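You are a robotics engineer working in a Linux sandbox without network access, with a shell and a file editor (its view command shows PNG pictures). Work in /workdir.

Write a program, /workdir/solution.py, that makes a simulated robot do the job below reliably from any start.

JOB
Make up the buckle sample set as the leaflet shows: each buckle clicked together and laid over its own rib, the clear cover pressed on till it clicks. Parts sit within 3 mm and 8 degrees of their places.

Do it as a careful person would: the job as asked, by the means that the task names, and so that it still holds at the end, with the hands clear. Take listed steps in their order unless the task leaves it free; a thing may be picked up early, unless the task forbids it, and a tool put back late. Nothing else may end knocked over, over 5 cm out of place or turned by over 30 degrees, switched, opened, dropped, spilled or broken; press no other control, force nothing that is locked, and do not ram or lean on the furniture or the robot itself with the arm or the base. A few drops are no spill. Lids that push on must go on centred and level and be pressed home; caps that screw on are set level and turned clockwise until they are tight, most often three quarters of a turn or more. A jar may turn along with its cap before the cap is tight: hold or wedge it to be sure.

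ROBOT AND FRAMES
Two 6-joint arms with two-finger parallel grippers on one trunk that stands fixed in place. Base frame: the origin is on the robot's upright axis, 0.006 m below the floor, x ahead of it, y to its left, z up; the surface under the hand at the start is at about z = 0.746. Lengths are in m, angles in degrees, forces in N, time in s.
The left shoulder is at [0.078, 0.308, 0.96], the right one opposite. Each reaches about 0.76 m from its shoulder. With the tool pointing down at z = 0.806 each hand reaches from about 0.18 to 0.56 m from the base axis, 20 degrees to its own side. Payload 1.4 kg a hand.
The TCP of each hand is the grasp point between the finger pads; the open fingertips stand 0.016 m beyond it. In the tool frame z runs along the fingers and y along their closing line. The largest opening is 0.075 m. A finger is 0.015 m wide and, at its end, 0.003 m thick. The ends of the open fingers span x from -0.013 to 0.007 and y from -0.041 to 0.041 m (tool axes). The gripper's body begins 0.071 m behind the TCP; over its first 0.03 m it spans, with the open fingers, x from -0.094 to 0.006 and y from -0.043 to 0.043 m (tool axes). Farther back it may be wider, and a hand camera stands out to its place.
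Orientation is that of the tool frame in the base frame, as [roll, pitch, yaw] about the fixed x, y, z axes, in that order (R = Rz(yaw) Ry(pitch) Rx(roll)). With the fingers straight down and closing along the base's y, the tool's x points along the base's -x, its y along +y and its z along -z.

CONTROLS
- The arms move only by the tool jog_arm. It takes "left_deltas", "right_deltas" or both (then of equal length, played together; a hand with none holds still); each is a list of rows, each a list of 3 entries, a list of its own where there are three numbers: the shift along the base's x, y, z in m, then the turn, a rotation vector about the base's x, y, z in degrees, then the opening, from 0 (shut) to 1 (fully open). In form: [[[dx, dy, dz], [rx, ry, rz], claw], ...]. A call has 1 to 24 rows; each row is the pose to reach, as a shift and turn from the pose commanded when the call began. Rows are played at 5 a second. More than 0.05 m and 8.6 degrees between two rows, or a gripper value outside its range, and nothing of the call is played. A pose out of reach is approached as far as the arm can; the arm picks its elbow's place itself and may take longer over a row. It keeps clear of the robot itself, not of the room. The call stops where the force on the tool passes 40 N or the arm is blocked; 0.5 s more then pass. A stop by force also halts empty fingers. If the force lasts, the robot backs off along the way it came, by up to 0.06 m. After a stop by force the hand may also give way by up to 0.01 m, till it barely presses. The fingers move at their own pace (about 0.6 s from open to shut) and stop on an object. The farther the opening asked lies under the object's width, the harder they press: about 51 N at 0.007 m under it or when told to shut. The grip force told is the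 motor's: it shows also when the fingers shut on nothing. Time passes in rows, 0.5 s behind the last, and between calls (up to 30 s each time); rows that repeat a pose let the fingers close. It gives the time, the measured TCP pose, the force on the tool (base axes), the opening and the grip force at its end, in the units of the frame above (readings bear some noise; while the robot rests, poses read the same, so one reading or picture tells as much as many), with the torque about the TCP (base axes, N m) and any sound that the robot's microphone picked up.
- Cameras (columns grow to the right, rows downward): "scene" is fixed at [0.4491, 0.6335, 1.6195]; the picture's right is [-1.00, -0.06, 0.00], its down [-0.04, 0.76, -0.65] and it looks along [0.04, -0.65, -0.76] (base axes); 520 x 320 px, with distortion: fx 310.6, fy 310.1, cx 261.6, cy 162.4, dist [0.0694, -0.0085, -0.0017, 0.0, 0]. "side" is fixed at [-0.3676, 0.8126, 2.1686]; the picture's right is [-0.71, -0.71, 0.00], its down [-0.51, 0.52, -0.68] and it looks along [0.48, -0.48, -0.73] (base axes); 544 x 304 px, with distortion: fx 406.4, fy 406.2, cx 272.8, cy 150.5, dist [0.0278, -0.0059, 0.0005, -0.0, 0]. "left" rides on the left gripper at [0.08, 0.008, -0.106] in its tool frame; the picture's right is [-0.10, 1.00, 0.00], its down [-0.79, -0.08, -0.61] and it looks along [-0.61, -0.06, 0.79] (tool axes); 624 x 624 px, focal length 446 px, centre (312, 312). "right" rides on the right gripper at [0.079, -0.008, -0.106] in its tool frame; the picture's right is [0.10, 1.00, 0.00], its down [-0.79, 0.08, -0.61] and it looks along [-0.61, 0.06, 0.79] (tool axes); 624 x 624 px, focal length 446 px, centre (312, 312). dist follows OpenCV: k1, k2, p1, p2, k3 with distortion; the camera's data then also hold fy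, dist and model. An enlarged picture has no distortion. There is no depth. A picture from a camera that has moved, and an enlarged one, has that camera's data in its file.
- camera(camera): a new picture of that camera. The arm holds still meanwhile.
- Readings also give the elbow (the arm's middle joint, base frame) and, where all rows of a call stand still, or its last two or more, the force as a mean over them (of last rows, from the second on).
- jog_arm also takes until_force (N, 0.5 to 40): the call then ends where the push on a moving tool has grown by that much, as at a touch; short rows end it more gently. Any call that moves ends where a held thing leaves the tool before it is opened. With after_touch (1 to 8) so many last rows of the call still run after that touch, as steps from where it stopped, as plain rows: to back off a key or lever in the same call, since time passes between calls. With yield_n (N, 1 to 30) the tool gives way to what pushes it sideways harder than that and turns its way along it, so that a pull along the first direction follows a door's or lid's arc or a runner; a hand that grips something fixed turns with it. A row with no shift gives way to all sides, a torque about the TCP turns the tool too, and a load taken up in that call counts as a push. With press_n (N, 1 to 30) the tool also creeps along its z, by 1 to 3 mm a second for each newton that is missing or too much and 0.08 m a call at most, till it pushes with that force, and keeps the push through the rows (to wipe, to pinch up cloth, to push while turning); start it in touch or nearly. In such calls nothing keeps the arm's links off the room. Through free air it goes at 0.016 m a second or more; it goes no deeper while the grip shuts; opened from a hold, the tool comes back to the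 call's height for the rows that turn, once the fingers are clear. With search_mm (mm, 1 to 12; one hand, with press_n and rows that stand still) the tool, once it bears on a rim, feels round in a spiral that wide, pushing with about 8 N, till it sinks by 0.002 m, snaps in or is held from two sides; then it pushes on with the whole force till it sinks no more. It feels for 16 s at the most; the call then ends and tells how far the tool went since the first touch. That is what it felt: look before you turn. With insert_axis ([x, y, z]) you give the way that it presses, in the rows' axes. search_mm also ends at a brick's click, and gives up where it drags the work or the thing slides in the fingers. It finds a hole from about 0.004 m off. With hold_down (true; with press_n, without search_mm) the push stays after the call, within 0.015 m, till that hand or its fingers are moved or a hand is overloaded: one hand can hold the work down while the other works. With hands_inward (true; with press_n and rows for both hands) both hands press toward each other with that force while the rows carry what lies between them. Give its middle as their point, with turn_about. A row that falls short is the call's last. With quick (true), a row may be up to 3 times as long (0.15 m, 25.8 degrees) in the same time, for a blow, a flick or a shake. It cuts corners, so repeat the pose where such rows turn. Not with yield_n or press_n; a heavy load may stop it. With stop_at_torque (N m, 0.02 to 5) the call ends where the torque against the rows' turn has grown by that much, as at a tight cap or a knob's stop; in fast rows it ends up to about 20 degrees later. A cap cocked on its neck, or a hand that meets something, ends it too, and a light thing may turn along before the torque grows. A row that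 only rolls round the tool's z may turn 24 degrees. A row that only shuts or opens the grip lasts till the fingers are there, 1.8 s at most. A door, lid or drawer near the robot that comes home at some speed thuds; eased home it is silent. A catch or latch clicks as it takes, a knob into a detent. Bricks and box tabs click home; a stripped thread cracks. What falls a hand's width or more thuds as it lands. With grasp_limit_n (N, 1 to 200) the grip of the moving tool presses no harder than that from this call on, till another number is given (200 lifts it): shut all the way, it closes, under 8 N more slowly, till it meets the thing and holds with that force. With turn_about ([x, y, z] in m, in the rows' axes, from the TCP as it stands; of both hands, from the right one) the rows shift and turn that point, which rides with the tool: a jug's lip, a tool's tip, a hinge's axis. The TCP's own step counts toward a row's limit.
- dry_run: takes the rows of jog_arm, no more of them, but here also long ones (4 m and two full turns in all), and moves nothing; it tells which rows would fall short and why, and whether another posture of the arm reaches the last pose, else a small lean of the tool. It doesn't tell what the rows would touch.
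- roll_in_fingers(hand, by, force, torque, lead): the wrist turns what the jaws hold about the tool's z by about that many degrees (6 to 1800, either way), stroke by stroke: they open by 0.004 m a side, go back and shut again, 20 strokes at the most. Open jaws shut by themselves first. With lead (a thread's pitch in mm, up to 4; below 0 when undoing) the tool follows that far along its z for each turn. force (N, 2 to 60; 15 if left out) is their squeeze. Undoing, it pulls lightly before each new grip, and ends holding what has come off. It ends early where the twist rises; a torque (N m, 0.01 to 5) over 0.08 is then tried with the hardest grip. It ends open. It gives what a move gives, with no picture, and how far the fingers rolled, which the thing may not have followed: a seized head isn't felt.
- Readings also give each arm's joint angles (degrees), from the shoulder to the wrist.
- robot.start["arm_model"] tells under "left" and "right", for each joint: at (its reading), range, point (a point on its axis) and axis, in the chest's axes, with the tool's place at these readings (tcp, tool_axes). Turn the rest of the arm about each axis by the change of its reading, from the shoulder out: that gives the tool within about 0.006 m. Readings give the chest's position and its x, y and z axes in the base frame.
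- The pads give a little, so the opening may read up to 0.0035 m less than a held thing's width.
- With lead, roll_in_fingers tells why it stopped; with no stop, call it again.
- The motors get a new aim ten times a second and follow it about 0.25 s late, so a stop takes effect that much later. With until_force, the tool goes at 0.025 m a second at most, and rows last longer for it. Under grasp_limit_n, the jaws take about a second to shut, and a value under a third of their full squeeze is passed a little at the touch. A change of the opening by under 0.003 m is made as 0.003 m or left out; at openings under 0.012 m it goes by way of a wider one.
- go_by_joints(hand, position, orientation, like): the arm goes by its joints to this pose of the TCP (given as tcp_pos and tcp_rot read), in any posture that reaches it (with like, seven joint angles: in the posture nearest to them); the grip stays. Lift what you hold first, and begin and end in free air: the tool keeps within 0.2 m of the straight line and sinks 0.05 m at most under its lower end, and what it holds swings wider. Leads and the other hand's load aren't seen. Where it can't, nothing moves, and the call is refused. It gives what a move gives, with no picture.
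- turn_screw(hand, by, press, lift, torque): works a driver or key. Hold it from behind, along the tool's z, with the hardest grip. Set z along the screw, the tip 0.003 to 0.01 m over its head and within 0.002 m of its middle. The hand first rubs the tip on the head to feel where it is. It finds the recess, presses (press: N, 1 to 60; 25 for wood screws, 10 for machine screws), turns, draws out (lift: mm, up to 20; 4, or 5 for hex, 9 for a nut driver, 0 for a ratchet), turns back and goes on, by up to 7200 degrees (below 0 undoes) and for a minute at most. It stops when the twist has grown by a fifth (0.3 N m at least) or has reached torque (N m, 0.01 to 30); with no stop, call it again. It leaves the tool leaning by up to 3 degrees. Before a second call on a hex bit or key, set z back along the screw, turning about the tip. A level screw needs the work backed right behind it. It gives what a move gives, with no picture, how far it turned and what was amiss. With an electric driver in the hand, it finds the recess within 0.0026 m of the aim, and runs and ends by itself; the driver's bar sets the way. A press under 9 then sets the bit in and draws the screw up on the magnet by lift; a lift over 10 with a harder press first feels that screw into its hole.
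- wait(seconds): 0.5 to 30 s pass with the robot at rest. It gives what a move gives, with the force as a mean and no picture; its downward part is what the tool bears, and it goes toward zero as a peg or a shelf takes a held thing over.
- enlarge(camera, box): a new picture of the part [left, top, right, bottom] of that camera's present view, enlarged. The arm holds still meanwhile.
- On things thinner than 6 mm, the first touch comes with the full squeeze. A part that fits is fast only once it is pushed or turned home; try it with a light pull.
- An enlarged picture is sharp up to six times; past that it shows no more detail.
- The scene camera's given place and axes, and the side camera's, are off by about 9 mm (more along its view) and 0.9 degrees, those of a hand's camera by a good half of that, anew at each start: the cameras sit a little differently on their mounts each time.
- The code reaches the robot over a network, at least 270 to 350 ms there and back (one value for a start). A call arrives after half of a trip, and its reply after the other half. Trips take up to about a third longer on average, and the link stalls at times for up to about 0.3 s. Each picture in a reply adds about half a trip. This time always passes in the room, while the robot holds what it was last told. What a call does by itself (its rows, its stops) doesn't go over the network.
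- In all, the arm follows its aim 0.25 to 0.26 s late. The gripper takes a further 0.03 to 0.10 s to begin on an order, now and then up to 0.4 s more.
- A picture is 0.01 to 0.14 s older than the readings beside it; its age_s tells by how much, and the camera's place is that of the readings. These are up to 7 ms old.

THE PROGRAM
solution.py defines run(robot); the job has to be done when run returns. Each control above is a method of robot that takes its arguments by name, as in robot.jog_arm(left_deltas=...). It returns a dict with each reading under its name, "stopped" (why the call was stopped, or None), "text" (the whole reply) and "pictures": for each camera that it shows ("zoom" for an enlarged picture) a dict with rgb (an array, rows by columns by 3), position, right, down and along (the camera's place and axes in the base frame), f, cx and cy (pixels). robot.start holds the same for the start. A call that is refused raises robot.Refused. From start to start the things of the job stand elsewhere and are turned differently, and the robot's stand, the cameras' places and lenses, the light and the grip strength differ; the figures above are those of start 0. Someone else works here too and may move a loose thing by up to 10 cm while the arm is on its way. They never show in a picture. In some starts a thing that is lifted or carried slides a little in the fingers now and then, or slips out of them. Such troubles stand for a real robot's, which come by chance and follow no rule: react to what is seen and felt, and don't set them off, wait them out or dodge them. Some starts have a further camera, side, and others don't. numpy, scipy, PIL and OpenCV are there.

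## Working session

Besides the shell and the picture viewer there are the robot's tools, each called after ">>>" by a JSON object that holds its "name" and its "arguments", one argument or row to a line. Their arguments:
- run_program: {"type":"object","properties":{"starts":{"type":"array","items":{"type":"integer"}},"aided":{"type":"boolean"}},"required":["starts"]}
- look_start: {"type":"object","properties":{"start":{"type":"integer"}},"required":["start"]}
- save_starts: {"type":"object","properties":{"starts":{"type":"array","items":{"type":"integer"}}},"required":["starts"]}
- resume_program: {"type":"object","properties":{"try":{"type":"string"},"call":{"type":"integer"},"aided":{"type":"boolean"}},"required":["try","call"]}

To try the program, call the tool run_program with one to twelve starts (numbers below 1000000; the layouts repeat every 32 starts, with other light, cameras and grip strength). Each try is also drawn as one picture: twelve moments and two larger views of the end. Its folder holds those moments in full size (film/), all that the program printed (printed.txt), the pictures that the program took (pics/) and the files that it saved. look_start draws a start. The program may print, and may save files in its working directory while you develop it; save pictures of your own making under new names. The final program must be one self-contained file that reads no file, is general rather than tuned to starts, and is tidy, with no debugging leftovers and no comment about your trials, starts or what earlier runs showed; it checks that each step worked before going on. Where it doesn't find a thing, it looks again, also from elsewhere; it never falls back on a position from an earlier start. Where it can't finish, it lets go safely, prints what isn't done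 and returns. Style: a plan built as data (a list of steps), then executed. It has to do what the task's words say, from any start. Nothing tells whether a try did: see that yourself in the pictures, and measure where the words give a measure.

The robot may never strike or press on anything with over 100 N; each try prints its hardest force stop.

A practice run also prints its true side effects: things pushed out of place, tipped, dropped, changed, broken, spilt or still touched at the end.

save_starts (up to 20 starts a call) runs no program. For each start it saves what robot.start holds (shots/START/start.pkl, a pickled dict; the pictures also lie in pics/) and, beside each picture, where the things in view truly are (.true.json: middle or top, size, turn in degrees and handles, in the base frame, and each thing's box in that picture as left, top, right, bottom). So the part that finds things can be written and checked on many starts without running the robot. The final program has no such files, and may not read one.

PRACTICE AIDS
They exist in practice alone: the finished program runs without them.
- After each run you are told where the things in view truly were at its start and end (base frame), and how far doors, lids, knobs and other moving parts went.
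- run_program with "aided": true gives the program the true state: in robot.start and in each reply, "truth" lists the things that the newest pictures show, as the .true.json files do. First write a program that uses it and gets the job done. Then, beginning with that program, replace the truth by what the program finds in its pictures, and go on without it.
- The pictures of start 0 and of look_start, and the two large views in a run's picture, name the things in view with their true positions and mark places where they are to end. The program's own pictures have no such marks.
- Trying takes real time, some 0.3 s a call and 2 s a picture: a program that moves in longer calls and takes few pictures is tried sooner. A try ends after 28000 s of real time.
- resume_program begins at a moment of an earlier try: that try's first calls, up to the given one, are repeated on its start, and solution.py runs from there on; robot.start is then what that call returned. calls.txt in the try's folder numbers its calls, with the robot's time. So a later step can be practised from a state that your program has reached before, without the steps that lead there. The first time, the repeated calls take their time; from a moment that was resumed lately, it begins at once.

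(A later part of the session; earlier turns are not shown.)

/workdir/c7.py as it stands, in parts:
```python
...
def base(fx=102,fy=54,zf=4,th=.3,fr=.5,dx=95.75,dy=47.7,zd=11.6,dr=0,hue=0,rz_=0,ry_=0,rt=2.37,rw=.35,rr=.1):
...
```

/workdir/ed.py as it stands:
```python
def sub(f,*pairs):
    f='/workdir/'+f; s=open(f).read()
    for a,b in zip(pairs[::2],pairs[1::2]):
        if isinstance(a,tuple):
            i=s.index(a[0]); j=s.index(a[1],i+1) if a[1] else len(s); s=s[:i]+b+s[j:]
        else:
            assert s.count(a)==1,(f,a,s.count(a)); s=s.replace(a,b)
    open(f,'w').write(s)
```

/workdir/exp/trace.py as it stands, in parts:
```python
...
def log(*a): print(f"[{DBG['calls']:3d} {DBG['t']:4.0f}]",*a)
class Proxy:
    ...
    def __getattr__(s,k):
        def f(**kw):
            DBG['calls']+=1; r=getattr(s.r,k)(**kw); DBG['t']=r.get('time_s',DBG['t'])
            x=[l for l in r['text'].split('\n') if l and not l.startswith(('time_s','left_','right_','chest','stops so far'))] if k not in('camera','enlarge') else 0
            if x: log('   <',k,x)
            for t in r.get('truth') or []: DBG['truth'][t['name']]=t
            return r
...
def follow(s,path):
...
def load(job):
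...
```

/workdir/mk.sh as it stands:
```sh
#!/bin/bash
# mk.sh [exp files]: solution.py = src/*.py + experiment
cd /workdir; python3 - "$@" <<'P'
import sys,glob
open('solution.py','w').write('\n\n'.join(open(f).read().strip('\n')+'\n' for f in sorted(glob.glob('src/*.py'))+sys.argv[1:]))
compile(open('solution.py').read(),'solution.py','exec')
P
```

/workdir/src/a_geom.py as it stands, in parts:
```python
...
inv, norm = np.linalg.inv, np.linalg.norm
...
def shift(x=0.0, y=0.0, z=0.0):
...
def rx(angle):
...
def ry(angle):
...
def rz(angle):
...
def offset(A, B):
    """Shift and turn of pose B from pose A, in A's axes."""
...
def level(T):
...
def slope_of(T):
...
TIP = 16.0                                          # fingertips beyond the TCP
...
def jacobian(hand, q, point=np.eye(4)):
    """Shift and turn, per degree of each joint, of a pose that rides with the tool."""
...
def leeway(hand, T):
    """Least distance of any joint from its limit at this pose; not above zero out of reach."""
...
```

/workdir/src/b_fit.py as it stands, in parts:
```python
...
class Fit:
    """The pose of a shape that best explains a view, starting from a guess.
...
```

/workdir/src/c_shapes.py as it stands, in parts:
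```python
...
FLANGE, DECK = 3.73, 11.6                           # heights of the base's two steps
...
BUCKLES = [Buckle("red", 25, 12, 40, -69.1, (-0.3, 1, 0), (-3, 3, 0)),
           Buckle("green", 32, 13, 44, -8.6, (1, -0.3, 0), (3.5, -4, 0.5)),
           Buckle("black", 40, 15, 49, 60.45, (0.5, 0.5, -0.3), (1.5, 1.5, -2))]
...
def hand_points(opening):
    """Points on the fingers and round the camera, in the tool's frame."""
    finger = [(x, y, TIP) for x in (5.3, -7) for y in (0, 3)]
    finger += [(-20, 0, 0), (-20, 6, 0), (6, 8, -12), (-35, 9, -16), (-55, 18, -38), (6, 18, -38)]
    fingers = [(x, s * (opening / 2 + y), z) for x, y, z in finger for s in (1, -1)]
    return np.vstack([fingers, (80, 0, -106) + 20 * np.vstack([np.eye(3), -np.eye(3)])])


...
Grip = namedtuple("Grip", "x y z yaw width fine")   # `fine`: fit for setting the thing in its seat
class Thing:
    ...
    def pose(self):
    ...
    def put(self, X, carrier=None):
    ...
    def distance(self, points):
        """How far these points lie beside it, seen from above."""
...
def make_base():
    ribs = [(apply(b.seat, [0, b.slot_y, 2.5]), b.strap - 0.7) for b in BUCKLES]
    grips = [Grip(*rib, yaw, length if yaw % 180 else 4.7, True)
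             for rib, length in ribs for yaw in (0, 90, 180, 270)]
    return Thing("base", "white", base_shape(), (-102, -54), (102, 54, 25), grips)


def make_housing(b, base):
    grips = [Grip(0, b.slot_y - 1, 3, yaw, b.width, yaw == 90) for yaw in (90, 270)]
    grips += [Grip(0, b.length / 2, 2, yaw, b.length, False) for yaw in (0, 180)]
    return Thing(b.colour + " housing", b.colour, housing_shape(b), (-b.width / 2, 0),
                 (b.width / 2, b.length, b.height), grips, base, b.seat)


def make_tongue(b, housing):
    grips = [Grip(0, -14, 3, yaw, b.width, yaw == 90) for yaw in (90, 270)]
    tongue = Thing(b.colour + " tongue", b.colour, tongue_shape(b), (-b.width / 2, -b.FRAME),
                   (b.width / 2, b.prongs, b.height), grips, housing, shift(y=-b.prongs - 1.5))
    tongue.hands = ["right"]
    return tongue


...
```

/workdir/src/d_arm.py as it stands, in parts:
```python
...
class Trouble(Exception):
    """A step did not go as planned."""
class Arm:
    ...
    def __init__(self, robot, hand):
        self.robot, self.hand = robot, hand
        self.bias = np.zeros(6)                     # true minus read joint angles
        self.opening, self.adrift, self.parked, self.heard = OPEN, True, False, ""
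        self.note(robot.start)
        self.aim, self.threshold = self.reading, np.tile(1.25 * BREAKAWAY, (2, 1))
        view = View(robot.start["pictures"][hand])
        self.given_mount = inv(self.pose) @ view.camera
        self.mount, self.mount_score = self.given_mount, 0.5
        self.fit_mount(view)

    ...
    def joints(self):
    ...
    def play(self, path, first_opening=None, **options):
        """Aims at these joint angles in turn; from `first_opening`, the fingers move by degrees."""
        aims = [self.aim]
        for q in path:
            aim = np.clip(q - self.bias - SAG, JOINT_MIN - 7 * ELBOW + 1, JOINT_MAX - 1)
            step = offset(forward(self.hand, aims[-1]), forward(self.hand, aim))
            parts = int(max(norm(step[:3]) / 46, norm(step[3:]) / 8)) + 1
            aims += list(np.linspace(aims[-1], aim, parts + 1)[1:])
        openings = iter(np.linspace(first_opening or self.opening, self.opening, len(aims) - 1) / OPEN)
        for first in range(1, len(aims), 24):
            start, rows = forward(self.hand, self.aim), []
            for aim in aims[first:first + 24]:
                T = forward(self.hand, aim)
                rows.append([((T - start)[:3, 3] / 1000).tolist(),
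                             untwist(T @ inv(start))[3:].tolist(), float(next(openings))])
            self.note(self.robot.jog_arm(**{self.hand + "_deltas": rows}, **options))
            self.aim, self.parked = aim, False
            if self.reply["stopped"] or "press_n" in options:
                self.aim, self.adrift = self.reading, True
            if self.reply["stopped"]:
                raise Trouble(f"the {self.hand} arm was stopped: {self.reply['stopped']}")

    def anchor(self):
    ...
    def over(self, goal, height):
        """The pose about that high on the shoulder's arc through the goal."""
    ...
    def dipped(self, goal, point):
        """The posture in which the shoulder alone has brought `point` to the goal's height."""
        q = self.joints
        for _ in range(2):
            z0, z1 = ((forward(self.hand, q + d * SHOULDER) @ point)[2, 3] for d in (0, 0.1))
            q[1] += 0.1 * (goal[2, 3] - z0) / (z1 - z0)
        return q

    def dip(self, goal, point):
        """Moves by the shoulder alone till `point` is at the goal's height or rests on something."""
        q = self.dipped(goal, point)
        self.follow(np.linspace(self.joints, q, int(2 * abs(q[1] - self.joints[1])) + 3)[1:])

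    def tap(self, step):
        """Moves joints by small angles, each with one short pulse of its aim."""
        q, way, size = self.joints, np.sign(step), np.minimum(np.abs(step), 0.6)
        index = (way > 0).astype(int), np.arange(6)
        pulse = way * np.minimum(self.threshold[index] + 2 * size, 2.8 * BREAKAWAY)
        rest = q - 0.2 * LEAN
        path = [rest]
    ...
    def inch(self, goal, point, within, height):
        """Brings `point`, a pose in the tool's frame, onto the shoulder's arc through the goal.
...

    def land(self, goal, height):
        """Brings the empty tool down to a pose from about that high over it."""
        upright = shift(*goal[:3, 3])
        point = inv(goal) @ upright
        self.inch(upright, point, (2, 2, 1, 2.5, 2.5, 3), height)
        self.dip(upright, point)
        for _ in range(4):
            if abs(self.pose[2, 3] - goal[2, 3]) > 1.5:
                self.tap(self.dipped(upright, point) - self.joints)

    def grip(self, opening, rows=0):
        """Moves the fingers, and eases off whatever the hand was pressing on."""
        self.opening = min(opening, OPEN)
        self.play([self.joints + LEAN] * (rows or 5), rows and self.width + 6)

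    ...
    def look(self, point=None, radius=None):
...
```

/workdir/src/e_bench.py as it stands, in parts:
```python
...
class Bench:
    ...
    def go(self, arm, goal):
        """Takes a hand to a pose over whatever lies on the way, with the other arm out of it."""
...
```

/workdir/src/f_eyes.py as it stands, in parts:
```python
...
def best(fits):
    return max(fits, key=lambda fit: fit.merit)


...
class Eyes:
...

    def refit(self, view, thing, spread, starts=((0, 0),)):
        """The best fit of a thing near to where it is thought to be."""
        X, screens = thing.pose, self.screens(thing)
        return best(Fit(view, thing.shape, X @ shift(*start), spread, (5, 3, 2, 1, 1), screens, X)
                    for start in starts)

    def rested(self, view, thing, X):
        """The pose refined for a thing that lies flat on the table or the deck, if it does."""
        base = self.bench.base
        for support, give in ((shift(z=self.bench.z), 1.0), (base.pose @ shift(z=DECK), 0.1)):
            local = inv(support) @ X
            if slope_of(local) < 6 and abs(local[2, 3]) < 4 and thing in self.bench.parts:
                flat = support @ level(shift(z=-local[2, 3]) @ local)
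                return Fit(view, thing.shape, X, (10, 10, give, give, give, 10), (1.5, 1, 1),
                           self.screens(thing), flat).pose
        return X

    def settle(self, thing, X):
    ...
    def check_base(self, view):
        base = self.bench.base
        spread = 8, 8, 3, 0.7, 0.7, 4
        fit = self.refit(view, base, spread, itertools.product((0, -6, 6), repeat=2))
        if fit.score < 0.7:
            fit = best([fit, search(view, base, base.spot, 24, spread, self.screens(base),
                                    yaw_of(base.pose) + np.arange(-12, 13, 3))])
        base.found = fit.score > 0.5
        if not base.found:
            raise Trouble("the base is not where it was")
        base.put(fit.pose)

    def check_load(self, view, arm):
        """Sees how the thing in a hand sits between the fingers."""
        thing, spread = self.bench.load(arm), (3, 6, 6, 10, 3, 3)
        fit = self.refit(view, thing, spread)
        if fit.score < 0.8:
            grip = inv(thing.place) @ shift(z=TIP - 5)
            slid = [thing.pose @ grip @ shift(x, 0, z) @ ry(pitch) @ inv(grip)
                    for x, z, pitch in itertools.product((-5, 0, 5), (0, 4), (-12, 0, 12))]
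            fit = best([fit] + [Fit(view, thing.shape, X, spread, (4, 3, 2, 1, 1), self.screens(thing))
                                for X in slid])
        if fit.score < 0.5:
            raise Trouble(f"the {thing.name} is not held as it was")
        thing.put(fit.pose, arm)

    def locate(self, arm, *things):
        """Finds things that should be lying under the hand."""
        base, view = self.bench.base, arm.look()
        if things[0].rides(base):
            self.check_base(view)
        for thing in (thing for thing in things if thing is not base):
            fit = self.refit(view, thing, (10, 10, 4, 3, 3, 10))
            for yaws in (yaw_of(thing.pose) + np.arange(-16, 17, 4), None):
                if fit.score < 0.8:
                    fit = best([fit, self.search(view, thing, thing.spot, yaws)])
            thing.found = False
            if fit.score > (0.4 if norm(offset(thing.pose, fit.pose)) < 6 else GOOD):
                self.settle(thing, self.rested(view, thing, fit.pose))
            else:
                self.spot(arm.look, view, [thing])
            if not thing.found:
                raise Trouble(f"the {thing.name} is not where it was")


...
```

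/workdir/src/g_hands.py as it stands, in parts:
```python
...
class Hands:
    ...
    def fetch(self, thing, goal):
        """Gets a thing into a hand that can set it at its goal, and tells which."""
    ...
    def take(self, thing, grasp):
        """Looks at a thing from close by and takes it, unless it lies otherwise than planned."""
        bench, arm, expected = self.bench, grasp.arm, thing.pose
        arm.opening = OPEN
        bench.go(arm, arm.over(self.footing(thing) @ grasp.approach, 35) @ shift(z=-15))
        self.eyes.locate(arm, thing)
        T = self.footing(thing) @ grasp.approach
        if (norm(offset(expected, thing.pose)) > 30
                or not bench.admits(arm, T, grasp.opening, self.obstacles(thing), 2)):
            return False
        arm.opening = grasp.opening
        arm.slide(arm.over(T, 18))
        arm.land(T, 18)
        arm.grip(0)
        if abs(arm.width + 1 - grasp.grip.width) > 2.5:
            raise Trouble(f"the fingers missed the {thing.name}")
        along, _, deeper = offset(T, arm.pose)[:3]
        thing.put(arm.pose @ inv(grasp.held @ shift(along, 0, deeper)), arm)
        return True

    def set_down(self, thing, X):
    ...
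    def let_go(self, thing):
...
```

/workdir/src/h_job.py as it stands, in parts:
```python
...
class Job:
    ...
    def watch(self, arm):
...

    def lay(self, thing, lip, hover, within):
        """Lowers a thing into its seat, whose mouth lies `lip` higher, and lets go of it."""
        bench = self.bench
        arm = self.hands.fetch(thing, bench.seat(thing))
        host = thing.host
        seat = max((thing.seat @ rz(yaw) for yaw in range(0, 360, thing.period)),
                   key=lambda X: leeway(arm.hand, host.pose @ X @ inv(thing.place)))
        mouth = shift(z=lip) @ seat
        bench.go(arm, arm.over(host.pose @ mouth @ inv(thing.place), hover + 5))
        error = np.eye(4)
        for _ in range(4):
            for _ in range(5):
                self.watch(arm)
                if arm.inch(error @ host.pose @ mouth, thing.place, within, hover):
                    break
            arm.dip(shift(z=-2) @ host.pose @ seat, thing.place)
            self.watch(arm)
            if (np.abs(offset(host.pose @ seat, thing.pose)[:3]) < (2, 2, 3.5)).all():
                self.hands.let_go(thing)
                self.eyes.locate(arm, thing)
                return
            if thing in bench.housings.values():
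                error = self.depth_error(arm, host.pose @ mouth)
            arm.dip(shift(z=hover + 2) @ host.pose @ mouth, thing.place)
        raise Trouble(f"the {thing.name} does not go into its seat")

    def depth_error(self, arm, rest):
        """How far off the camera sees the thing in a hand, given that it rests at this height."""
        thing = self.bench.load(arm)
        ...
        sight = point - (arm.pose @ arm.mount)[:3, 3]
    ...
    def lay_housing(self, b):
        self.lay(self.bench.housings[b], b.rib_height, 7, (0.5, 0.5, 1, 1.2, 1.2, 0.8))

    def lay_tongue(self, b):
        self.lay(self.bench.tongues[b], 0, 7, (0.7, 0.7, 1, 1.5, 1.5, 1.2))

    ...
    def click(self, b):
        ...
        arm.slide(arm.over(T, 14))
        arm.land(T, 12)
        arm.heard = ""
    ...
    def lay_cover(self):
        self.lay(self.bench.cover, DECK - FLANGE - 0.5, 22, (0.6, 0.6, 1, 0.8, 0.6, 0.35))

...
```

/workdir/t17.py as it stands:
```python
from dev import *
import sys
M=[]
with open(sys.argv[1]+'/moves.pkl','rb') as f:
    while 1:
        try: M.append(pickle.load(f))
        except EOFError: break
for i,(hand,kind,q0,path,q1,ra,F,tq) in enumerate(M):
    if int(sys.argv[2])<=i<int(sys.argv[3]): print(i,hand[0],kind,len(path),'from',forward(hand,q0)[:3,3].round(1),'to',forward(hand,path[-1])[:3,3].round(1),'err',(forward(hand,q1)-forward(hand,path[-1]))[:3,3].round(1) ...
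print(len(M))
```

```bash
cd /workdir && cp -r src old/src_0400 && python3 - <<'E'
from ed import sub
sub('src/f_eyes.py',
("    def refit(self","    def rested"),'''    def refit(self, view, thing, spread, starts=((0, 0),)):
        """The best fit of a thing that lies about level, near to where it is thought to be."""
        X, screens = level(thing.pose), self.screens(thing)
        return best(Fit(view, thing.shape, X @ shift(*start), spread, (5, 3, 2, 1, 1), screens, X)
                    for start in starts)

''',
"spread = 8, 8, 3, 0.7, 0.7, 4","spread = 15, 15, 12, 0.8, 0.8, 4",
("    def check_load","    def locate"),'''    def check_load(self, view, arm):
        """Sees how the thing in a hand sits between the fingers, where it may have slid."""
        thing = self.bench.load(arm)
        fit_from = partial(Fit, view, thing.shape, screens=self.screens(thing))
        fit = fit_from(thing.pose, (2, 2, 2, 1, 1, 1), (1.5, 1, 1))
        if fit.score < 0.9:
            pads = inv(thing.place) @ shift(z=TIP - 5)
            slid = [thing.pose @ pads @ shift(x, 0, z) @ ry(pitch) @ inv(pads)
                    for x, z, pitch in itertools.product((-4, 0, 4), (-2, 3), (-12, 0, 12))]
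            other = best(fit_from(X, (6, 8, 8, 8, 8, 4), (3, 2, 1, 1)) for X in slid)
            fit = other if other.score > fit.score + 0.06 else fit
        if fit.score < 0.5:
            raise Trouble(f"the {thing.name} is not held as it was")
        thing.put(fit.pose, arm)

''',
"""        for support, give in ((shift(z=self.bench.z), 1.0), (base.pose @ shift(z=DECK), 0.1)):
            local = inv(support) @ X
            if slope_of(local) < 6 and abs(local[2, 3]) < 4 and thing in self.bench.parts:
                flat = support @ level(shift(z=-local[2, 3]) @ local)
                return Fit(view, thing.shape, X, (10, 10, give, give, give, 10), (1.5, 1, 1),
                           self.screens(thing), flat).pose
        return X
""","""        deck = base.pose @ shift(z=DECK)
        local = inv(deck) @ X
        if slope_of(local) > 6 or abs(local[2, 3]) > 4 or base.distance(X[:3, 3]) > 0:
            return X
        return Fit(view, thing.shape, X, (10, 10, 0.1, 0.1, 0.1, 10), (1.5, 1, 1), self.screens(thing),
                   deck @ level(shift(z=-local[2, 3]) @ local)).pose
""",
"lies flat on the table or the deck, if it does","lies flat on the deck, if it does",
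"fit = self.refit(view, thing, (10, 10, 4, 3, 3, 10))","fit = self.refit(view, thing, (15, 15, 8, 1.5, 1.5, 10))",
"return max(fits, key=lambda fit: fit.merit)","return max(fits, key=lambda fit: fit.merit * fit.score)")
sub('src/c_shapes.py',
"""    return np.vstack([fingers, (80, 0, -106) + 20 * np.vstack([np.eye(3), -np.eye(3)])])""",
"""    body = list(itertools.product((-94, 6), (-50, 50), (-70, -100)))
    return np.vstack([fingers, body, (80, 0, -106) + 20 * np.vstack([np.eye(3), -np.eye(3)])])""",
"Points on the fingers and round the camera","Points on the fingers, the gripper's body and the camera",
"Grip(0, b.slot_y - 1, 3,","Grip(0, b.slot_y - 1, 3.5,","Grip(0, b.length / 2, 2,","Grip(0, b.length / 2, 3,",
"Grip(0, -14, 3,","Grip(0, -14, 3.5,","shift(y=-b.prongs - 1.5)","shift(y=-b.prongs - 2.2)","[0, b.slot_y, 2.5]","[0, b.slot_y, 3]")
sub('src/d_arm.py',
"""            if self.reply["stopped"] or "press_n" in options:
                self.aim, self.adrift = self.reading, True
            if self.reply["stopped"]:
                raise Trouble(f"the {self.hand} arm was stopped: {self.reply['stopped']}")
""","""            hitch = self.reply["stopped"] or "out of reach" in self.reply["text"] and "out of reach"
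            if hitch or "press_n" in options:
                self.aim, self.adrift = self.reading, True
            if hitch:
                raise Trouble(f"the {self.hand} arm was stopped: {hitch}")
""",
"""        self.opening, self.adrift""","""        self.shortfall = 0.4                        # how far the shoulder stops short on its way down
        self.opening, self.adrift""",
"""        q = self.dipped(goal, point)
        self.follow(""","""        q = self.dipped(goal, point)
        q[1] += self.shortfall * (q[1] > self.joints[1])
        self.follow(""",
("    def land(","    def grip("),'''    def land(self, goal, height, touch=False):
        """Brings the empty tool down to a pose from about that high over it, or till it may `touch`."""
        upright = shift(*goal[:3, 3])
        point = inv(goal) @ upright
        self.inch(upright, point, (2, 2, 1, 2.5, 2.5, 3), height)
        for _ in range(4):
            self.dip(upright, point)
            if not touch:
                short = (self.dipped(upright, point) - self.joints)[1]
                self.shortfall = np.clip(self.shortfall + short / 2, 0, 0.9)
            if touch or self.pose[2, 3] < goal[2, 3] + 2:
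                return

''')
sub('src/g_hands.py',
"""        thing.put(arm.pose @ inv(grasp.held @ shift(along, 0, deeper)), arm)
""","""        thing.put(arm.pose @ inv(grasp.held @ shift(along, 0, deeper)), arm)
        self.eyes.check_load(arm.look(), arm)
""")
sub('src/h_job.py',
("            arm.dip(shift(z=-2) @ host.pose @ seat","    def depth_error"),'''            for _ in range(2):
                arm.dip(shift(z=-1) @ host.pose @ seat, thing.place)
                self.watch(arm)
                height = offset(host.pose @ seat, thing.pose)[2]
                if not 3 < height < lip - 3:
                    break
            entered = height < lip - 3
            error = self.depth_error(arm, host.pose @ (seat if entered else mouth))
            if entered and (np.abs(offset(error @ host.pose @ seat, thing.pose)[:2]) < 2.2).all():
                self.hands.let_go(thing)
                self.eyes.locate(arm, thing)
                return
            arm.dip(shift(z=hover + 2) @ host.pose @ mouth, thing.place)
        raise Trouble(f"the {thing.name} does not go into its seat")

''',
"self.lay(self.bench.tongues[b], 0, 7,","self.lay(self.bench.tongues[b], b.height - 2.5, 6,",
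"arm.land(T, 12)","arm.land(T, 12, touch=True)")
E
./st.sh runs/025_start12/state_242.pkl; ./mk.sh exp/state.py exp/o.py exp/trace.py
```

```text
(no output)
```

>>> {"name": "resume_program", "arguments": {
  "try": "025_start12",
  "call": 242
}}

```text
start 12: the program ran to its end; ended at 1081 s after 232 calls; force stops 0; side effects: none; picture: runs/026_start12/film.png
truly, at the start (base frame, m): grey sample base middle [0.474, -0.076, 0.745], turned 150.0 degrees; red buckle housing middle [0.409, 0.083, 0.739], turned -79.0 degrees; green buckle housing middle [0.499, 0.235, 0.739], turned -138.0 degrees; black buckle housing middle [0.634, 0.263, 0.74], turned -98.0 degrees; red buckle tongue middle [0.459, -0.33, 0.739], turned -110.0 degrees; green buckle tongue middle [0.525, -0.239, 0.739], turned -105.0 degrees; black buckle tongue middle [0.487, -0.447, 0.74], turned -109.0 degrees; clear sample cover middle [0.681, 0.04, 0.756], turned -95.0 degrees
truly, at the end (base frame, m): grey sample base middle [0.359, 0.018, 0.745], turned -127.0 degrees; red buckle housing middle [0.413, 0.063, 0.751], turned -128.0 degrees; green buckle housing middle [0.379, 0.014, 0.751], turned -128.0 degrees; black buckle housing middle [0.338, -0.043, 0.752], turned -127.0 degrees; red buckle tongue middle [0.396, 0.076, 0.751], turned -128.0 degrees; green buckle tongue middle [0.362, 0.027, 0.751], turned -128.0 degrees; black buckle tongue middle [0.26, 0.068, 0.74], turned -36.0 degrees; clear sample cover middle [0.681, 0.04, 0.756], turned -95.0 degrees
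33 seat[-4.3  -0.52 20.35  1.28  2.14  0.  ] B [ 356.3    7.9    1.4 -129.2    0. ]
[455 1034]    < jog_arm ["right joints allow a turn about the tool's z of: [30.0, -160.0]"]
[456 1034]   watch v139 black tongue:0.95/171 base:0.97/97 seat[ 6.89 -1.28  0.39  1.16 -1.17  0.02] B [ 355.4    7.7    1.4 -129.     0.2]
[457 1038]    < jog_arm ["right joints allow a turn about the tool's z of: [30.0, -160.0]"]
[458 1038]   watch v140 black tongue:0.97/115 base:0.99/138 seat[-5.56 -0.27 22.27  1.41  2.56  0.07] B [ 356.     7.8    1.5 -129.1    0. ]
[459 1043]    < jog_arm ["right joints allow a turn about the tool's z of: [30.0, -150.0]"]
[460 1043]   watch v141 black tongue:0.95/172 base:0.96/97 seat[ 6.8  -1.36  0.48  1.15 -1.12  0.06] B [ 355.3    7.3    1.4 -129.     0.1]
[461 1047]    < jog_arm ["right joints allow a turn about the tool's z of: [30.0, -160.0]"]
[462 1047]   watch v142 black tongue:0.98/133 base:0.99/134 seat[-4.81 -0.41 21.07  1.33  2.45  0.13] B [ 356.1    8.     1.3 -129.2    0. ]
[463 1052]    < jog_arm ["right joints allow a turn about the tool's z of: [30.0, -160.0]"]
[464 1052]   watch v143 black tongue:0.95/173 base:0.97/97 seat[ 6.93 -1.17  0.21  1.21 -1.04  0.16] B [ 355.4    7.6    1.5 -129.     0.2]
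[465 1056]    < jog_arm ["right joints allow a turn about the tool's z of: [30.0, -160.0]"]
line up the black tongue: the black tongue does not go into its seat
[465 1056] STEP let go safely cpu 35
[466 1057]    < jog_arm ["right joints allow a turn about the tool's z of: [30.0, -160.0]"]
[466 1057]    grip 48.0
[467 1063]    < jog_arm ["right joints allow a turn about the tool's z of: [10.0, -40.0]"]
[468 1064]    < jog_arm ["right joints allow a turn about the tool's z of: [110.0, -50.0]"]
[469 1067]    < jog_arm ["right joints allow a turn about the tool's z of: [10.0, -40.0]"]
[470 1069]    < jog_arm ["right joints allow a turn about the tool's z of: [110.0, -40.0]"]
[471 1072]    < jog_arm ["right joints allow a turn about the tool's z of: [110.0, -40.0]"]
[472 1074]    < jog_arm ["right joints allow a turn about the tool's z of: [110.0, -40.0]"]
[472 1074] STEP take the hands away cpu 35
[473 1080]    < jog_arm ["right joints allow a turn about the tool's z of: [130.0, -120.0]"]
[474 1081]    < jog_arm ["right joints allow a turn about the tool's z of: [120.0, -120.0]"]
Not done: line up the black tongue; push the black tongue in; click the black buckle shut; lay the cover on; press the cover home
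[474 1081] END real 674 cpu 35
```

```bash
cd /workdir && sed -i "s/'stops so far'))/'stops so far','left joints allow','right joints allow'))/" exp/trace.py; grep -v "joints allow" runs/026_start12/printed.txt | cut -c1-200 | head -40; python3 t17.py runs/026_start12 0 14
```

```text
[242    0] STEP line up the black tongue cpu 1
[242    0]   choose black tongue ('right', 'yaw', 90, 'x', 0, 'tilt', 0, 73.0, None)
[245  572]   locate r v068 black tongue:0.99/275 [ 469.2 -463.    -0.7 -110.7    1.2]
[247  579]   land [-1.57  1.13 -1.42] [0.14 0.38 0.25] F [-0.9 -0.2  0.7]
[248  581]    grip 48.0
[249  581]   take width 48.0 49
[252  589]   watch v070 black tongue:1.00/136 base:1.00/143 seat[-7.71 -1.25 24.83 -0.88  2.16 -0.81] B [ 356.8    7.5    1.4 -129.2    0. ]
[255  594]   watch v071 black tongue:1.00/108 base:0.99/144 seat[-7.11  1.44 24.59 -0.07  2.07  0.02] B [ 356.3    7.8    0.9 -129.2    0. ]
[257  598]   watch v072 black tongue:1.00/108 base:1.00/145 seat[-7.1   0.77 24.56 -0.04  2.07  0.08] B [ 356.4    7.8    1.  -129.1    0. ]
[259  602]   watch v073 black tongue:0.98/171 base:0.91/97 seat[ 6.35 -0.39  0.78 -0.23 -2.11  0.06] B [ 355.3    7.4    1.2 -129.1    0.1]
[261  606]   watch v074 black tongue:0.99/134 base:0.99/136 seat[-4.91  0.27 20.36  0.01  1.18  0.06] B [ 356.3    8.     1.3 -129.1    0.1]
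[265  614]   watch v075 black tongue:1.00/137 base:1.00/131 seat[-3.96 -0.6  20.34  0.24  0.85  0.15] B [ 356.4    7.6    1.4 -129.1    0. ]
[267  618]   watch v076 black tongue:0.96/175 base:0.95/97 seat[ 7.14 -1.62  1.15 -0.03 -2.36  0.21] B [ 355.4    7.8    1.  -129.     0.1]
[269  622]   watch v077 black tongue:1.00/137 base:0.99/131 seat[-4.1  -1.95 20.39  0.28  0.88  0.28] B [ 356.5    8.     1.5 -129.1    0.1]
[271  626]   watch v078 black tongue:0.99/137 base:0.99/131 seat[-4.14 -0.46 20.68  0.67  0.79  0.19] B [ 356.     7.6    0.7 -129.1    0. ]
[273  630]   watch v079 black tongue:0.97/172 base:0.96/95 seat[ 6.94 -1.11  0.91  0.6  -2.46  0.24] B [ 355.2    7.5    1.2 -129.     0.1]
[275  634]   watch v080 black tongue:1.00/138 base:1.00/129 seat[-3.67 -1.76 19.53  0.77  0.72  0.39] B [ 356.2    7.9    1.5 -129.1    0. ]
[278  640]   watch v081 black tongue:0.99/138 base:1.00/129 seat[-3.78 -0.98 19.67  0.67  0.67  0.08] B [ 356.3    7.7    1.3 -129.2    0. ]
[280  643]   watch v082 black tongue:0.99/137 base:0.99/130 seat[-3.69 -0.79 19.53  0.97  0.66  0.17] B [ 356.3    7.7    1.3 -129.2    0. ]
[282  647]   watch v083 black tongue:0.95/173 base:0.95/96 seat[ 6.79 -1.54  0.91  0.78 -2.47  0.23] B [ 355.4    7.4    1.2 -129.     0.2]
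line up the black tongue: the black tongue does not go into its seat
[283  651] STEP let go safely cpu 8
[284  653]    grip 48.0
[290  670] STEP line up the black tongue cpu 8
[290  670]   choose black tongue ('right', 'yaw', 90, 'x', 0, 'tilt', 0, 73.0, None)
[292  672]   locate r v084 black tongue:1.00/281 [261.4  63.4   2.7 -37.8   0.7]
[294  679]   land [-2.38 -0.72 -1.72] [-0.21  0.41 -0.21] F [ 0.3 -1.   0.1]
[295  680]    grip 48.0
[296  680]   take width 48.0 49
[299  688]   watch v086 black tongue:0.99/133 base:1.00/130 seat[-3.67 -1.05 20.78  0.39  1.48 -0.18] B [ 356.6    7.7    1.6 -129.1    0.1]
[302  694]   watch v087 black tongue:0.98/133 base:1.00/133 seat[-4.47  0.04 20.93  0.89  1.61 -0.21] B [ 356.4    7.5    1.1 -129.2    0. ]
[304  698]   watch v088 black tongue:0.96/169 base:0.98/94 seat[ 6.97 -0.79  0.64  0.76 -1.84 -0.19] B [ 355.3    7.5    1.2 -129.     0.1]
[306  702]   watch v089 black tongue:1.00/134 base:0.99/130 seat[-4.12 -1.11 20.05  0.99  1.51 -0.08] B [ 356.2    7.8    1.3 -129.1    0. ]
[312  714]   watch v090 black tongue:0.99/133 base:1.00/131 seat[-4.05  0.32 20.03  1.3   1.42 -0.18] B [ 356.     7.7    1.1 -129.1    0. ]
[314  719]   watch v091 black tongue:0.96/167 base:0.97/93 seat[ 6.94 -0.43  0.6   1.13 -1.82 -0.15] B [ 355.3    7.7    1.5 -129.     0.1]
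[316  723]   watch v092 black tongue:0.98/131 base:1.00/130 seat[-4.    0.35 19.9   1.32  1.46 -0.15] B [ 356.3    7.6    1.2 -129.2    0. ]
[318  727]   watch v093 black tongue:0.95/167 base:0.97/93 seat[ 6.87 -0.46  0.62  1.12 -1.83 -0.12] B [ 355.2    7.6    1.5 -129.     0.1]
[320  732]   watch v094 black tongue:0.98/131 base:1.00/132 seat[-4.23  0.38 20.31  1.32  1.57 -0.11] B [ 356.1    7.9    1.3 -129.2    0. ]
[322  736]   watch v095 black tongue:0.96/167 base:0.97/93 seat[ 6.88 -0.4   0.53  1.15 -1.79 -0.13] B [ 355.3    7.5    1.4 -129.     0.1]
line up the black tongue: the black tongue does not go into its seat
0 r travel 21 from [381.6  11.9 798.9] to [ 476.8 -468.4  805.3] err [-0.   1.7  0.9] [ 0.22 -0.66  0.98 -0.7  -0.14  0.28] F [-1.   0.1  0.6]
1 r slide 5 from [ 476.7 -466.7  806.2] to [ 459.7 -459.6  771.6] err [0.7 0.5 2. ] [ 0.12 -0.35  0.13 -0.02 -0.14  0.34] F [-1.4 -0.1 -0.5]
2 r dip 8 from [ 460.3 -459.   773.6] to [ 449.9 -454.9  750.6] err [ 0.  -0.3  1.4] [-0.03 -0.21  0.05  0.08 -0.01 -0.  ] F [-0.9 -0.2  0.7]
3 r travel 27 from [ 450.1 -455.2  752.2] to [280.5  -1.2 789.4] err [-2.7  2.3  0.7] [ 0.22  0.04 -0.09  0.23  0.72  0.65] F [ 0.3  0.7 -0.7]
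4 r dip 11 from [278.3  -0.4 789.4] to [268.2 -11.2 762.2] err [0.6 1.4 3.7] [ 0.05 -0.62 -0.    0.18  0.07  0.  ] F [-0.3 -2.4  2.3]
5 r dip 8 from [268.8  -9.8 765.9] to [276.1  -2.  785.6] err [ 0.6  0.5 -0.3] [ 0.02  0.09 -0.1  -0.09 -0.09 -0.  ] F [0.3 1.1 0.1]
6 r dip 9 from [275.4  -2.  785.2] to [266.8 -11.3 762.2] err [0.6 2.  3.6] [ 0.1  -0.67  0.11 -0.1   0.1  -0.  ] F [ 0.3 -0.2  2.8]
7 r dip 8 from [267.4  -9.4 765.8] to [274.5  -1.6 785.1] err [0.1 0.9 0.3] [ 0.12  0.01 -0.11  0.01 -0.09  0.1 ] F [ 0.2 -0.4  0. ]
8 r dip 9 from [275.2  -1.9 784.8] to [266.5 -11.4 761.5] err [1.1 1.7 4.3] [ 0.06 -0.78  0.09  0.   -0.01 -0.  ] F [ 0.4 -1.   1.8]
9 r dip 8 from [267.6  -9.7 765.7] to [274.7  -1.9 785.2] err [-0.7  0.7 -0.8] [ 0.19  0.19 -0.1   0.   -0.1   0.1 ] F [0.6 0.3 0.2]
10 r dip 9 from [274.9  -1.9 784.2] to [266.6 -10.9 761.9] err [0.8 1.5 3.7] [ 0.01 -0.67  0.08 -0.    0.11 -0.1 ] F [ 0.1 -0.7  3.9]
11 r dip 8 from [267.4  -9.5 765.7] to [274.6  -1.6 785.2] err [ 0.5 -0.1 -0.7] [-0.01  0.14 -0.08 -0.01 -0.11  0.1 ] F [0.4 0.3 0.2]
12 r travel 22 from [275.1  -1.8 784.3] to [250.4  48.8 762.2] err [0.3 2.2 0.6] [ 0.16  0.25 -0.67  0.32 -0.05 -0.18] F [-0.3  0.8 -0.3]
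13 r dip 7 from [250.7  51.  762.8] to [246.2  43.2 746.3] err [1.6 4.1 8.6] [ 0.08 -1.31  0.    0.1  -0.01  0.1 ] F [-0.7 -1.1  1.8]
91
```

```bash
cd /workdir && python3 - <<'E'
from ed import sub
sub('src/h_job.py',
("    def lay(self","    def depth_error"),'''    def lay(self, thing, lip, gate, hover, within):
        """Lowers a thing into its seat and lets go of it.

        Coming down from `hover`, it has to be in line at the height `gate`, or it stays on the `lip`.
        """
        bench, host = self.bench, thing.host
        arm = self.hands.fetch(thing, bench.seat(thing))
        seat = max((thing.seat @ rz(yaw) for yaw in range(0, 360, thing.period)),
                   key=lambda X: leeway(arm.hand, host.pose @ X @ inv(thing.place)))

        def at(height):
            return host.pose @ seat @ shift(z=height)

        bench.go(arm, arm.over(at(gate) @ inv(thing.place), hover - gate + 3))
        error = np.eye(4)
        for _ in range(4):
            for _ in range(5):
                self.watch(arm)
                if arm.inch(error @ at(gate), thing.place, within, hover - gate):
                    break
            for _ in range(2):
                arm.dip(at(-1), thing.place)
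                self.watch(arm)
                height = offset(at(0), thing.pose)[2]
                if not 3 < height < lip - 3:
                    break
            error = self.depth_error(arm, at(0 if height < lip - 3 else lip))
            if height < lip - 3 and (np.abs(offset(error @ at(0), thing.pose)[:2]) < 2.2).all():
                self.hands.let_go(thing)
                self.eyes.locate(arm, thing)
                return
            arm.dip(at(hover + 2), thing.place)
        raise Trouble(f"the {thing.name} does not go into its seat")

''',
"b.rib_height, 7, (0.5","b.rib_height, b.rib_height, b.rib_height + 7,\n                 (0.5",
"b.height - 2.5, 6,","b.height - 2.5, 0, b.height + 4,",
"DECK - FLANGE - 0.5, 22,","DECK - FLANGE, DECK - FLANGE - 1, 30,")
E
echo 'STOP_AFTER="click the black"' > exp/o.py; ./mk.sh exp/state.py exp/o.py exp/trace.py
```

```text
(no output)
```

>>> {"name": "resume_program", "arguments": {
  "try": "025_start12",
  "call": 242
}}

```text
start 12: the program ran to its end; ended at 2356 s after 770 calls; force stops 0; side effects: none; picture: runs/027_start12/film.png
truly, at the start (base frame, m): grey sample base middle [0.474, -0.076, 0.745], turned 150.0 degrees; red buckle housing middle [0.409, 0.083, 0.739], turned -79.0 degrees; green buckle housing middle [0.499, 0.235, 0.739], turned -138.0 degrees; black buckle housing middle [0.634, 0.263, 0.74], turned -98.0 degrees; red buckle tongue middle [0.459, -0.33, 0.739], turned -110.0 degrees; green buckle tongue middle [0.525, -0.239, 0.739], turned -105.0 degrees; black buckle tongue middle [0.487, -0.447, 0.74], turned -109.0 degrees; clear sample cover middle [0.681, 0.04, 0.756], turned -95.0 degrees
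truly, at the end (base frame, m): grey sample base middle [0.359, 0.018, 0.745], turned -127.0 degrees; red buckle housing middle [0.413, 0.063, 0.751], turned -128.0 degrees; green buckle housing middle [0.379, 0.014, 0.751], turned -128.0 degrees; black buckle housing middle [0.338, -0.043, 0.752], turned -127.0 degrees; red buckle tongue middle [0.396, 0.076, 0.751], turned -128.0 degrees; green buckle tongue middle [0.362, 0.027, 0.751], turned -128.0 degrees; black buckle tongue middle [0.283, -0.003, 0.75], turned -127.0 degrees; clear sample cover middle [0.681, 0.04, 0.756], turned -95.0 degrees
574 black housing [378.  84. 734.] 0.55 176
[990 2299]     search v574 black tongue [378.  84. 734.] 0.58 171
[991 2299]     search v575 black housing [154.  64. 734.] 0.17 65
[991 2299]     search v575 black tongue [154.  64. 734.] 0.09 144
[991 2299]   spot v575 missing ['black tongue']
[995 2319]     search v577 black housing [270.  -8. 734.] 0.4 176
[995 2319]     search v577 black tongue [270.  -8. 734.] 0.5 308
[996 2319]     search v578 black housing [302. -40. 734.] 0.49 181
[996 2319]     search v578 black tongue [302. -40. 734.] 0.39 217
[997 2319]     search v579 black housing [374. -40. 734.] 0.32 146
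[997 2319]     search v579 black tongue [374. -40. 734.] 0.43 148
[998 2319]     search v580 black housing [402.  -8. 734.] 0.5 109
[998 2319]     search v580 black tongue [402.  -8. 734.] 0.51 120
[998 2319]   spot v580 missing ['black tongue']
[1002 2334]     search v582 black housing [442. 480. 734.] 0.13 199
[1002 2334]     search v582 black tongue [442. 480. 734.] 0.13 301
[1002 2334]   spot v582 missing ['black tongue']
[1006 2341]     search v584 black housing [ 510. -596.  734.] 0.11 89
[1006 2341]     search v584 black tongue [ 510. -596.  734.] 0.1 272
[1007 2341]     search v585 black housing [ 330. -596.  734.] 0.05 223
[1007 2341]     search v585 black tongue [ 330. -596.  734.] 0.11 234
[1008 2341]     search v586 black housing [ 374. -596.  734.] 0.17 41
[1008 2341]     search v586 black tongue [ 374. -596.  734.] 0.17 161
[1009 2341]     search v587 black housing [ 286. -596.  734.] 0.18 49
[1009 2341]     search v587 black tongue [ 286. -596.  734.] 0.16 178
[1009 2341]   spot v587 missing ['black tongue']
[1009 2341]     base [ 356.6    7.8    1.2 -129.2    0.1]
[1009 2341]     red housing seat[-0.67  0.66 -0.   -0.   -0.    0.2 ]
[1009 2341]     green housing seat[-1.06  0.58 -0.   -0.    0.   -0.01]
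[1009 2341]     black housing seat[ 0.98 -0.07  0.03  0.01  0.    0.73]
[1009 2341]     red tongue seat[-0.  26.3 -0.   0.   0.  -0. ]
[1009 2341]     green tongue seat[ 0.  30.3  0.   0.  -0.   0. ]
[1009 2341]     black tongue seat[  6.96  -5.11 -12.76   0.25   0.52  -0.95]
[1009 2341]     cover [679.7  27.2   2.3  85.    0.9]
find the parts: not to be seen: black tongue
[1009 2341] STEP let go safely cpu 557
[1011 2354] STEP take the hands away cpu 557
Not done: find the parts; line up the black tongue; push the black tongue in; click the black buckle shut; lay the cover on; press the cover home
[1012 2356] END real 1892 cpu 557
```

```bash
cd /workdir && cut -c1-200 runs/027_start12/printed.txt | head -40; python3 mont.py 3 0.8 runs/027_start12/v07[2-7].jpg
```

```text
[242    0] STEP line up the black tongue cpu 0
[242    0]   choose black tongue ('right', 'yaw', 90, 'x', 0, 'tilt', 0, 73.0, None)
[245  572]   locate r v068 black tongue:0.99/275 [ 469.8 -463.3   -0.6 -110.8    0.9]
[247  579]   land [-2.4   2.35 -1.75] [0.14 0.57 0.25] F [-1.8  0.1  0.7]
[248  581]    grip 48.0
[249  581]   take width 48.0 49
[252  590]   watch v070 black tongue:0.99/135 base:0.99/161 seat[-13.64  -0.32  23.05  -0.57   3.77  -0.62] B [ 356.8    7.7    1.6 -129.2    0. ]
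[256  597]   watch v071 black tongue:0.97/119 base:1.00/161 seat[-13.2    1.02  22.61   0.47   3.61  -0.03] B [ 356.5    8.     1.5 -129.2    0.1]
[258  601]   watch v072 black tongue:0.95/157 base:1.00/78 seat[-0.54 -0.26  0.2   0.18 -0.24 -0.06] B [ 355.6    7.4    1.3 -129.1    0. ]
[262  609]   locate r v073 base:0.99/151 black tongue:0.69/223 seat[ 0.75  2.26 -4.8   0.11 -0.23 -1.07]
[262  609] STEP line up the black tongue cpu 4
[262  609]   choose black tongue ('right', 'yaw', 90, 'x', 0, 'tilt', 0, 73.0, None)
[265  613]     search v075 black housing [270.  -8. 734.] 0.59 201
[265  613]     search v075 black tongue [270.  -8. 734.] 0.56 271
[266  613]     search v076 black housing [358. -68. 734.] 0.74 199
[266  613]     search v076 black tongue [358. -68. 734.] 0.14 22
[267  613]     search v077 black housing [386. -36. 734.] 0.24 95
[267  613]     search v077 black tongue [386. -36. 734.] 0.09 137
[268  613]     search v078 black housing [342. -28. 734.] 0.3 204
[268  613]     search v078 black tongue [342. -28. 734.] 0.23 87
[268  613]   spot v078 missing ['black tongue']
[268  613]   locate r v078 black housing:0.30/204 black tongue:0.23/87 seat[ 0.75  2.26 -4.8   0.11 -0.23 -1.07]
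[268  613]   take width 74.9 49
line up the black tongue: the black tongue is not where it was
[268  613] STEP let go safely cpu 11
[270  627] STEP find the parts cpu 11
[273  632]     search v080 black housing [150. 404. 734.] 0.28 173
[273  632]     search v080 black tongue [150. 404. 734.] 0.16 292
[274  632]     search v081 black housing [270.  -8. 734.] 0.34 199
[274  632]     search v081 black tongue [270.  -8. 734.] 0.5 274
[275  632]     search v082 black housing [186. 380. 734.] 0.37 177
[275  632]     search v082 black tongue [186. 380. 734.] 0.14 314
[276  632]     search v083 black housing [150.  32. 734.] 0.3 217
[276  632]     search v083 black tongue [150.  32. 734.] 0.16 314
[277  632]     search v084 black housing [150.  76. 734.] 0.21 216
[277  632]     search v084 black tongue [150.  76. 734.] 0.14 316
[277  632]   spot v084 missing ['black tongue']
[279  632]     search v086 black housing [ 274. -588.  734.] 0.24 216
[279  632]     search v086 black tongue [ 274. -588.  734.] 0.16 335
[280  632]     search v087 black housing [ 214. -568.  734.] 0.1 181
```

View /workdir/pics/m.png

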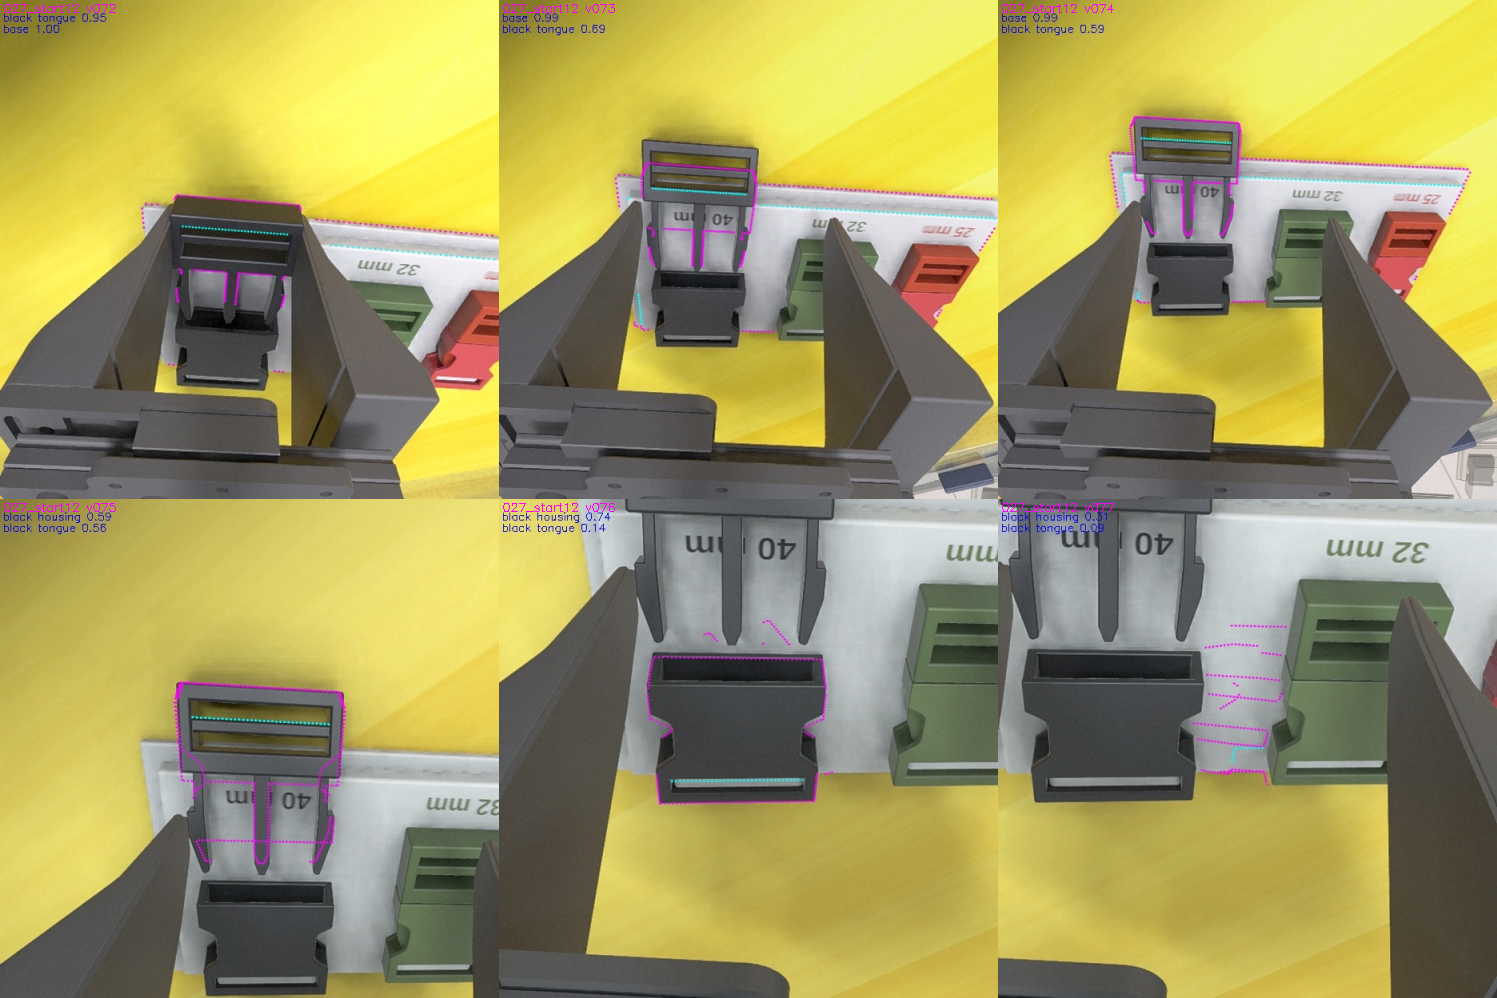

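```bash
cd /workdir; cat > exp/e1.py <<'E'
def experiment(job):
    bench=job.bench; b=BUCKLES[2]; t=bench.tongues[b]; arm=job.hands.fetch(t,bench.seat(t))
    for pitch,roll in ((0,0),(-1,0),(1,0),(-2,0),(2,0),(-3.5,0),(0,1.5),(3.5,0)):
        log('PITCH',pitch,roll)
        at=lambda h: t.host.pose@t.seat@shift(y=-1,z=h)@rx(pitch)@ry(roll)
        bench.go(arm,arm.over(at(0)@inv(t.place),22))
        for _ in range(5):
            job.watch(arm)
            if arm.inch(at(0),t.place,(.8,1,1,.4,.5,1),19): break
        arm.dip(at(-.5),t.place); job.watch(arm)
        for dy in (10,-12):
            q=arm.joints; q[0]+=dy/jacobian(arm.hand,q,t.place)[1,0]
            arm.follow(np.linspace(arm.joints,q,7)[1:]); log('push',dy,arm.force); job.watch(arm)
        arm.dip(at(20),t.place)
E
./mk.sh exp/state.py exp/e1.py exp/trace.py
```

```text
(no output)
```

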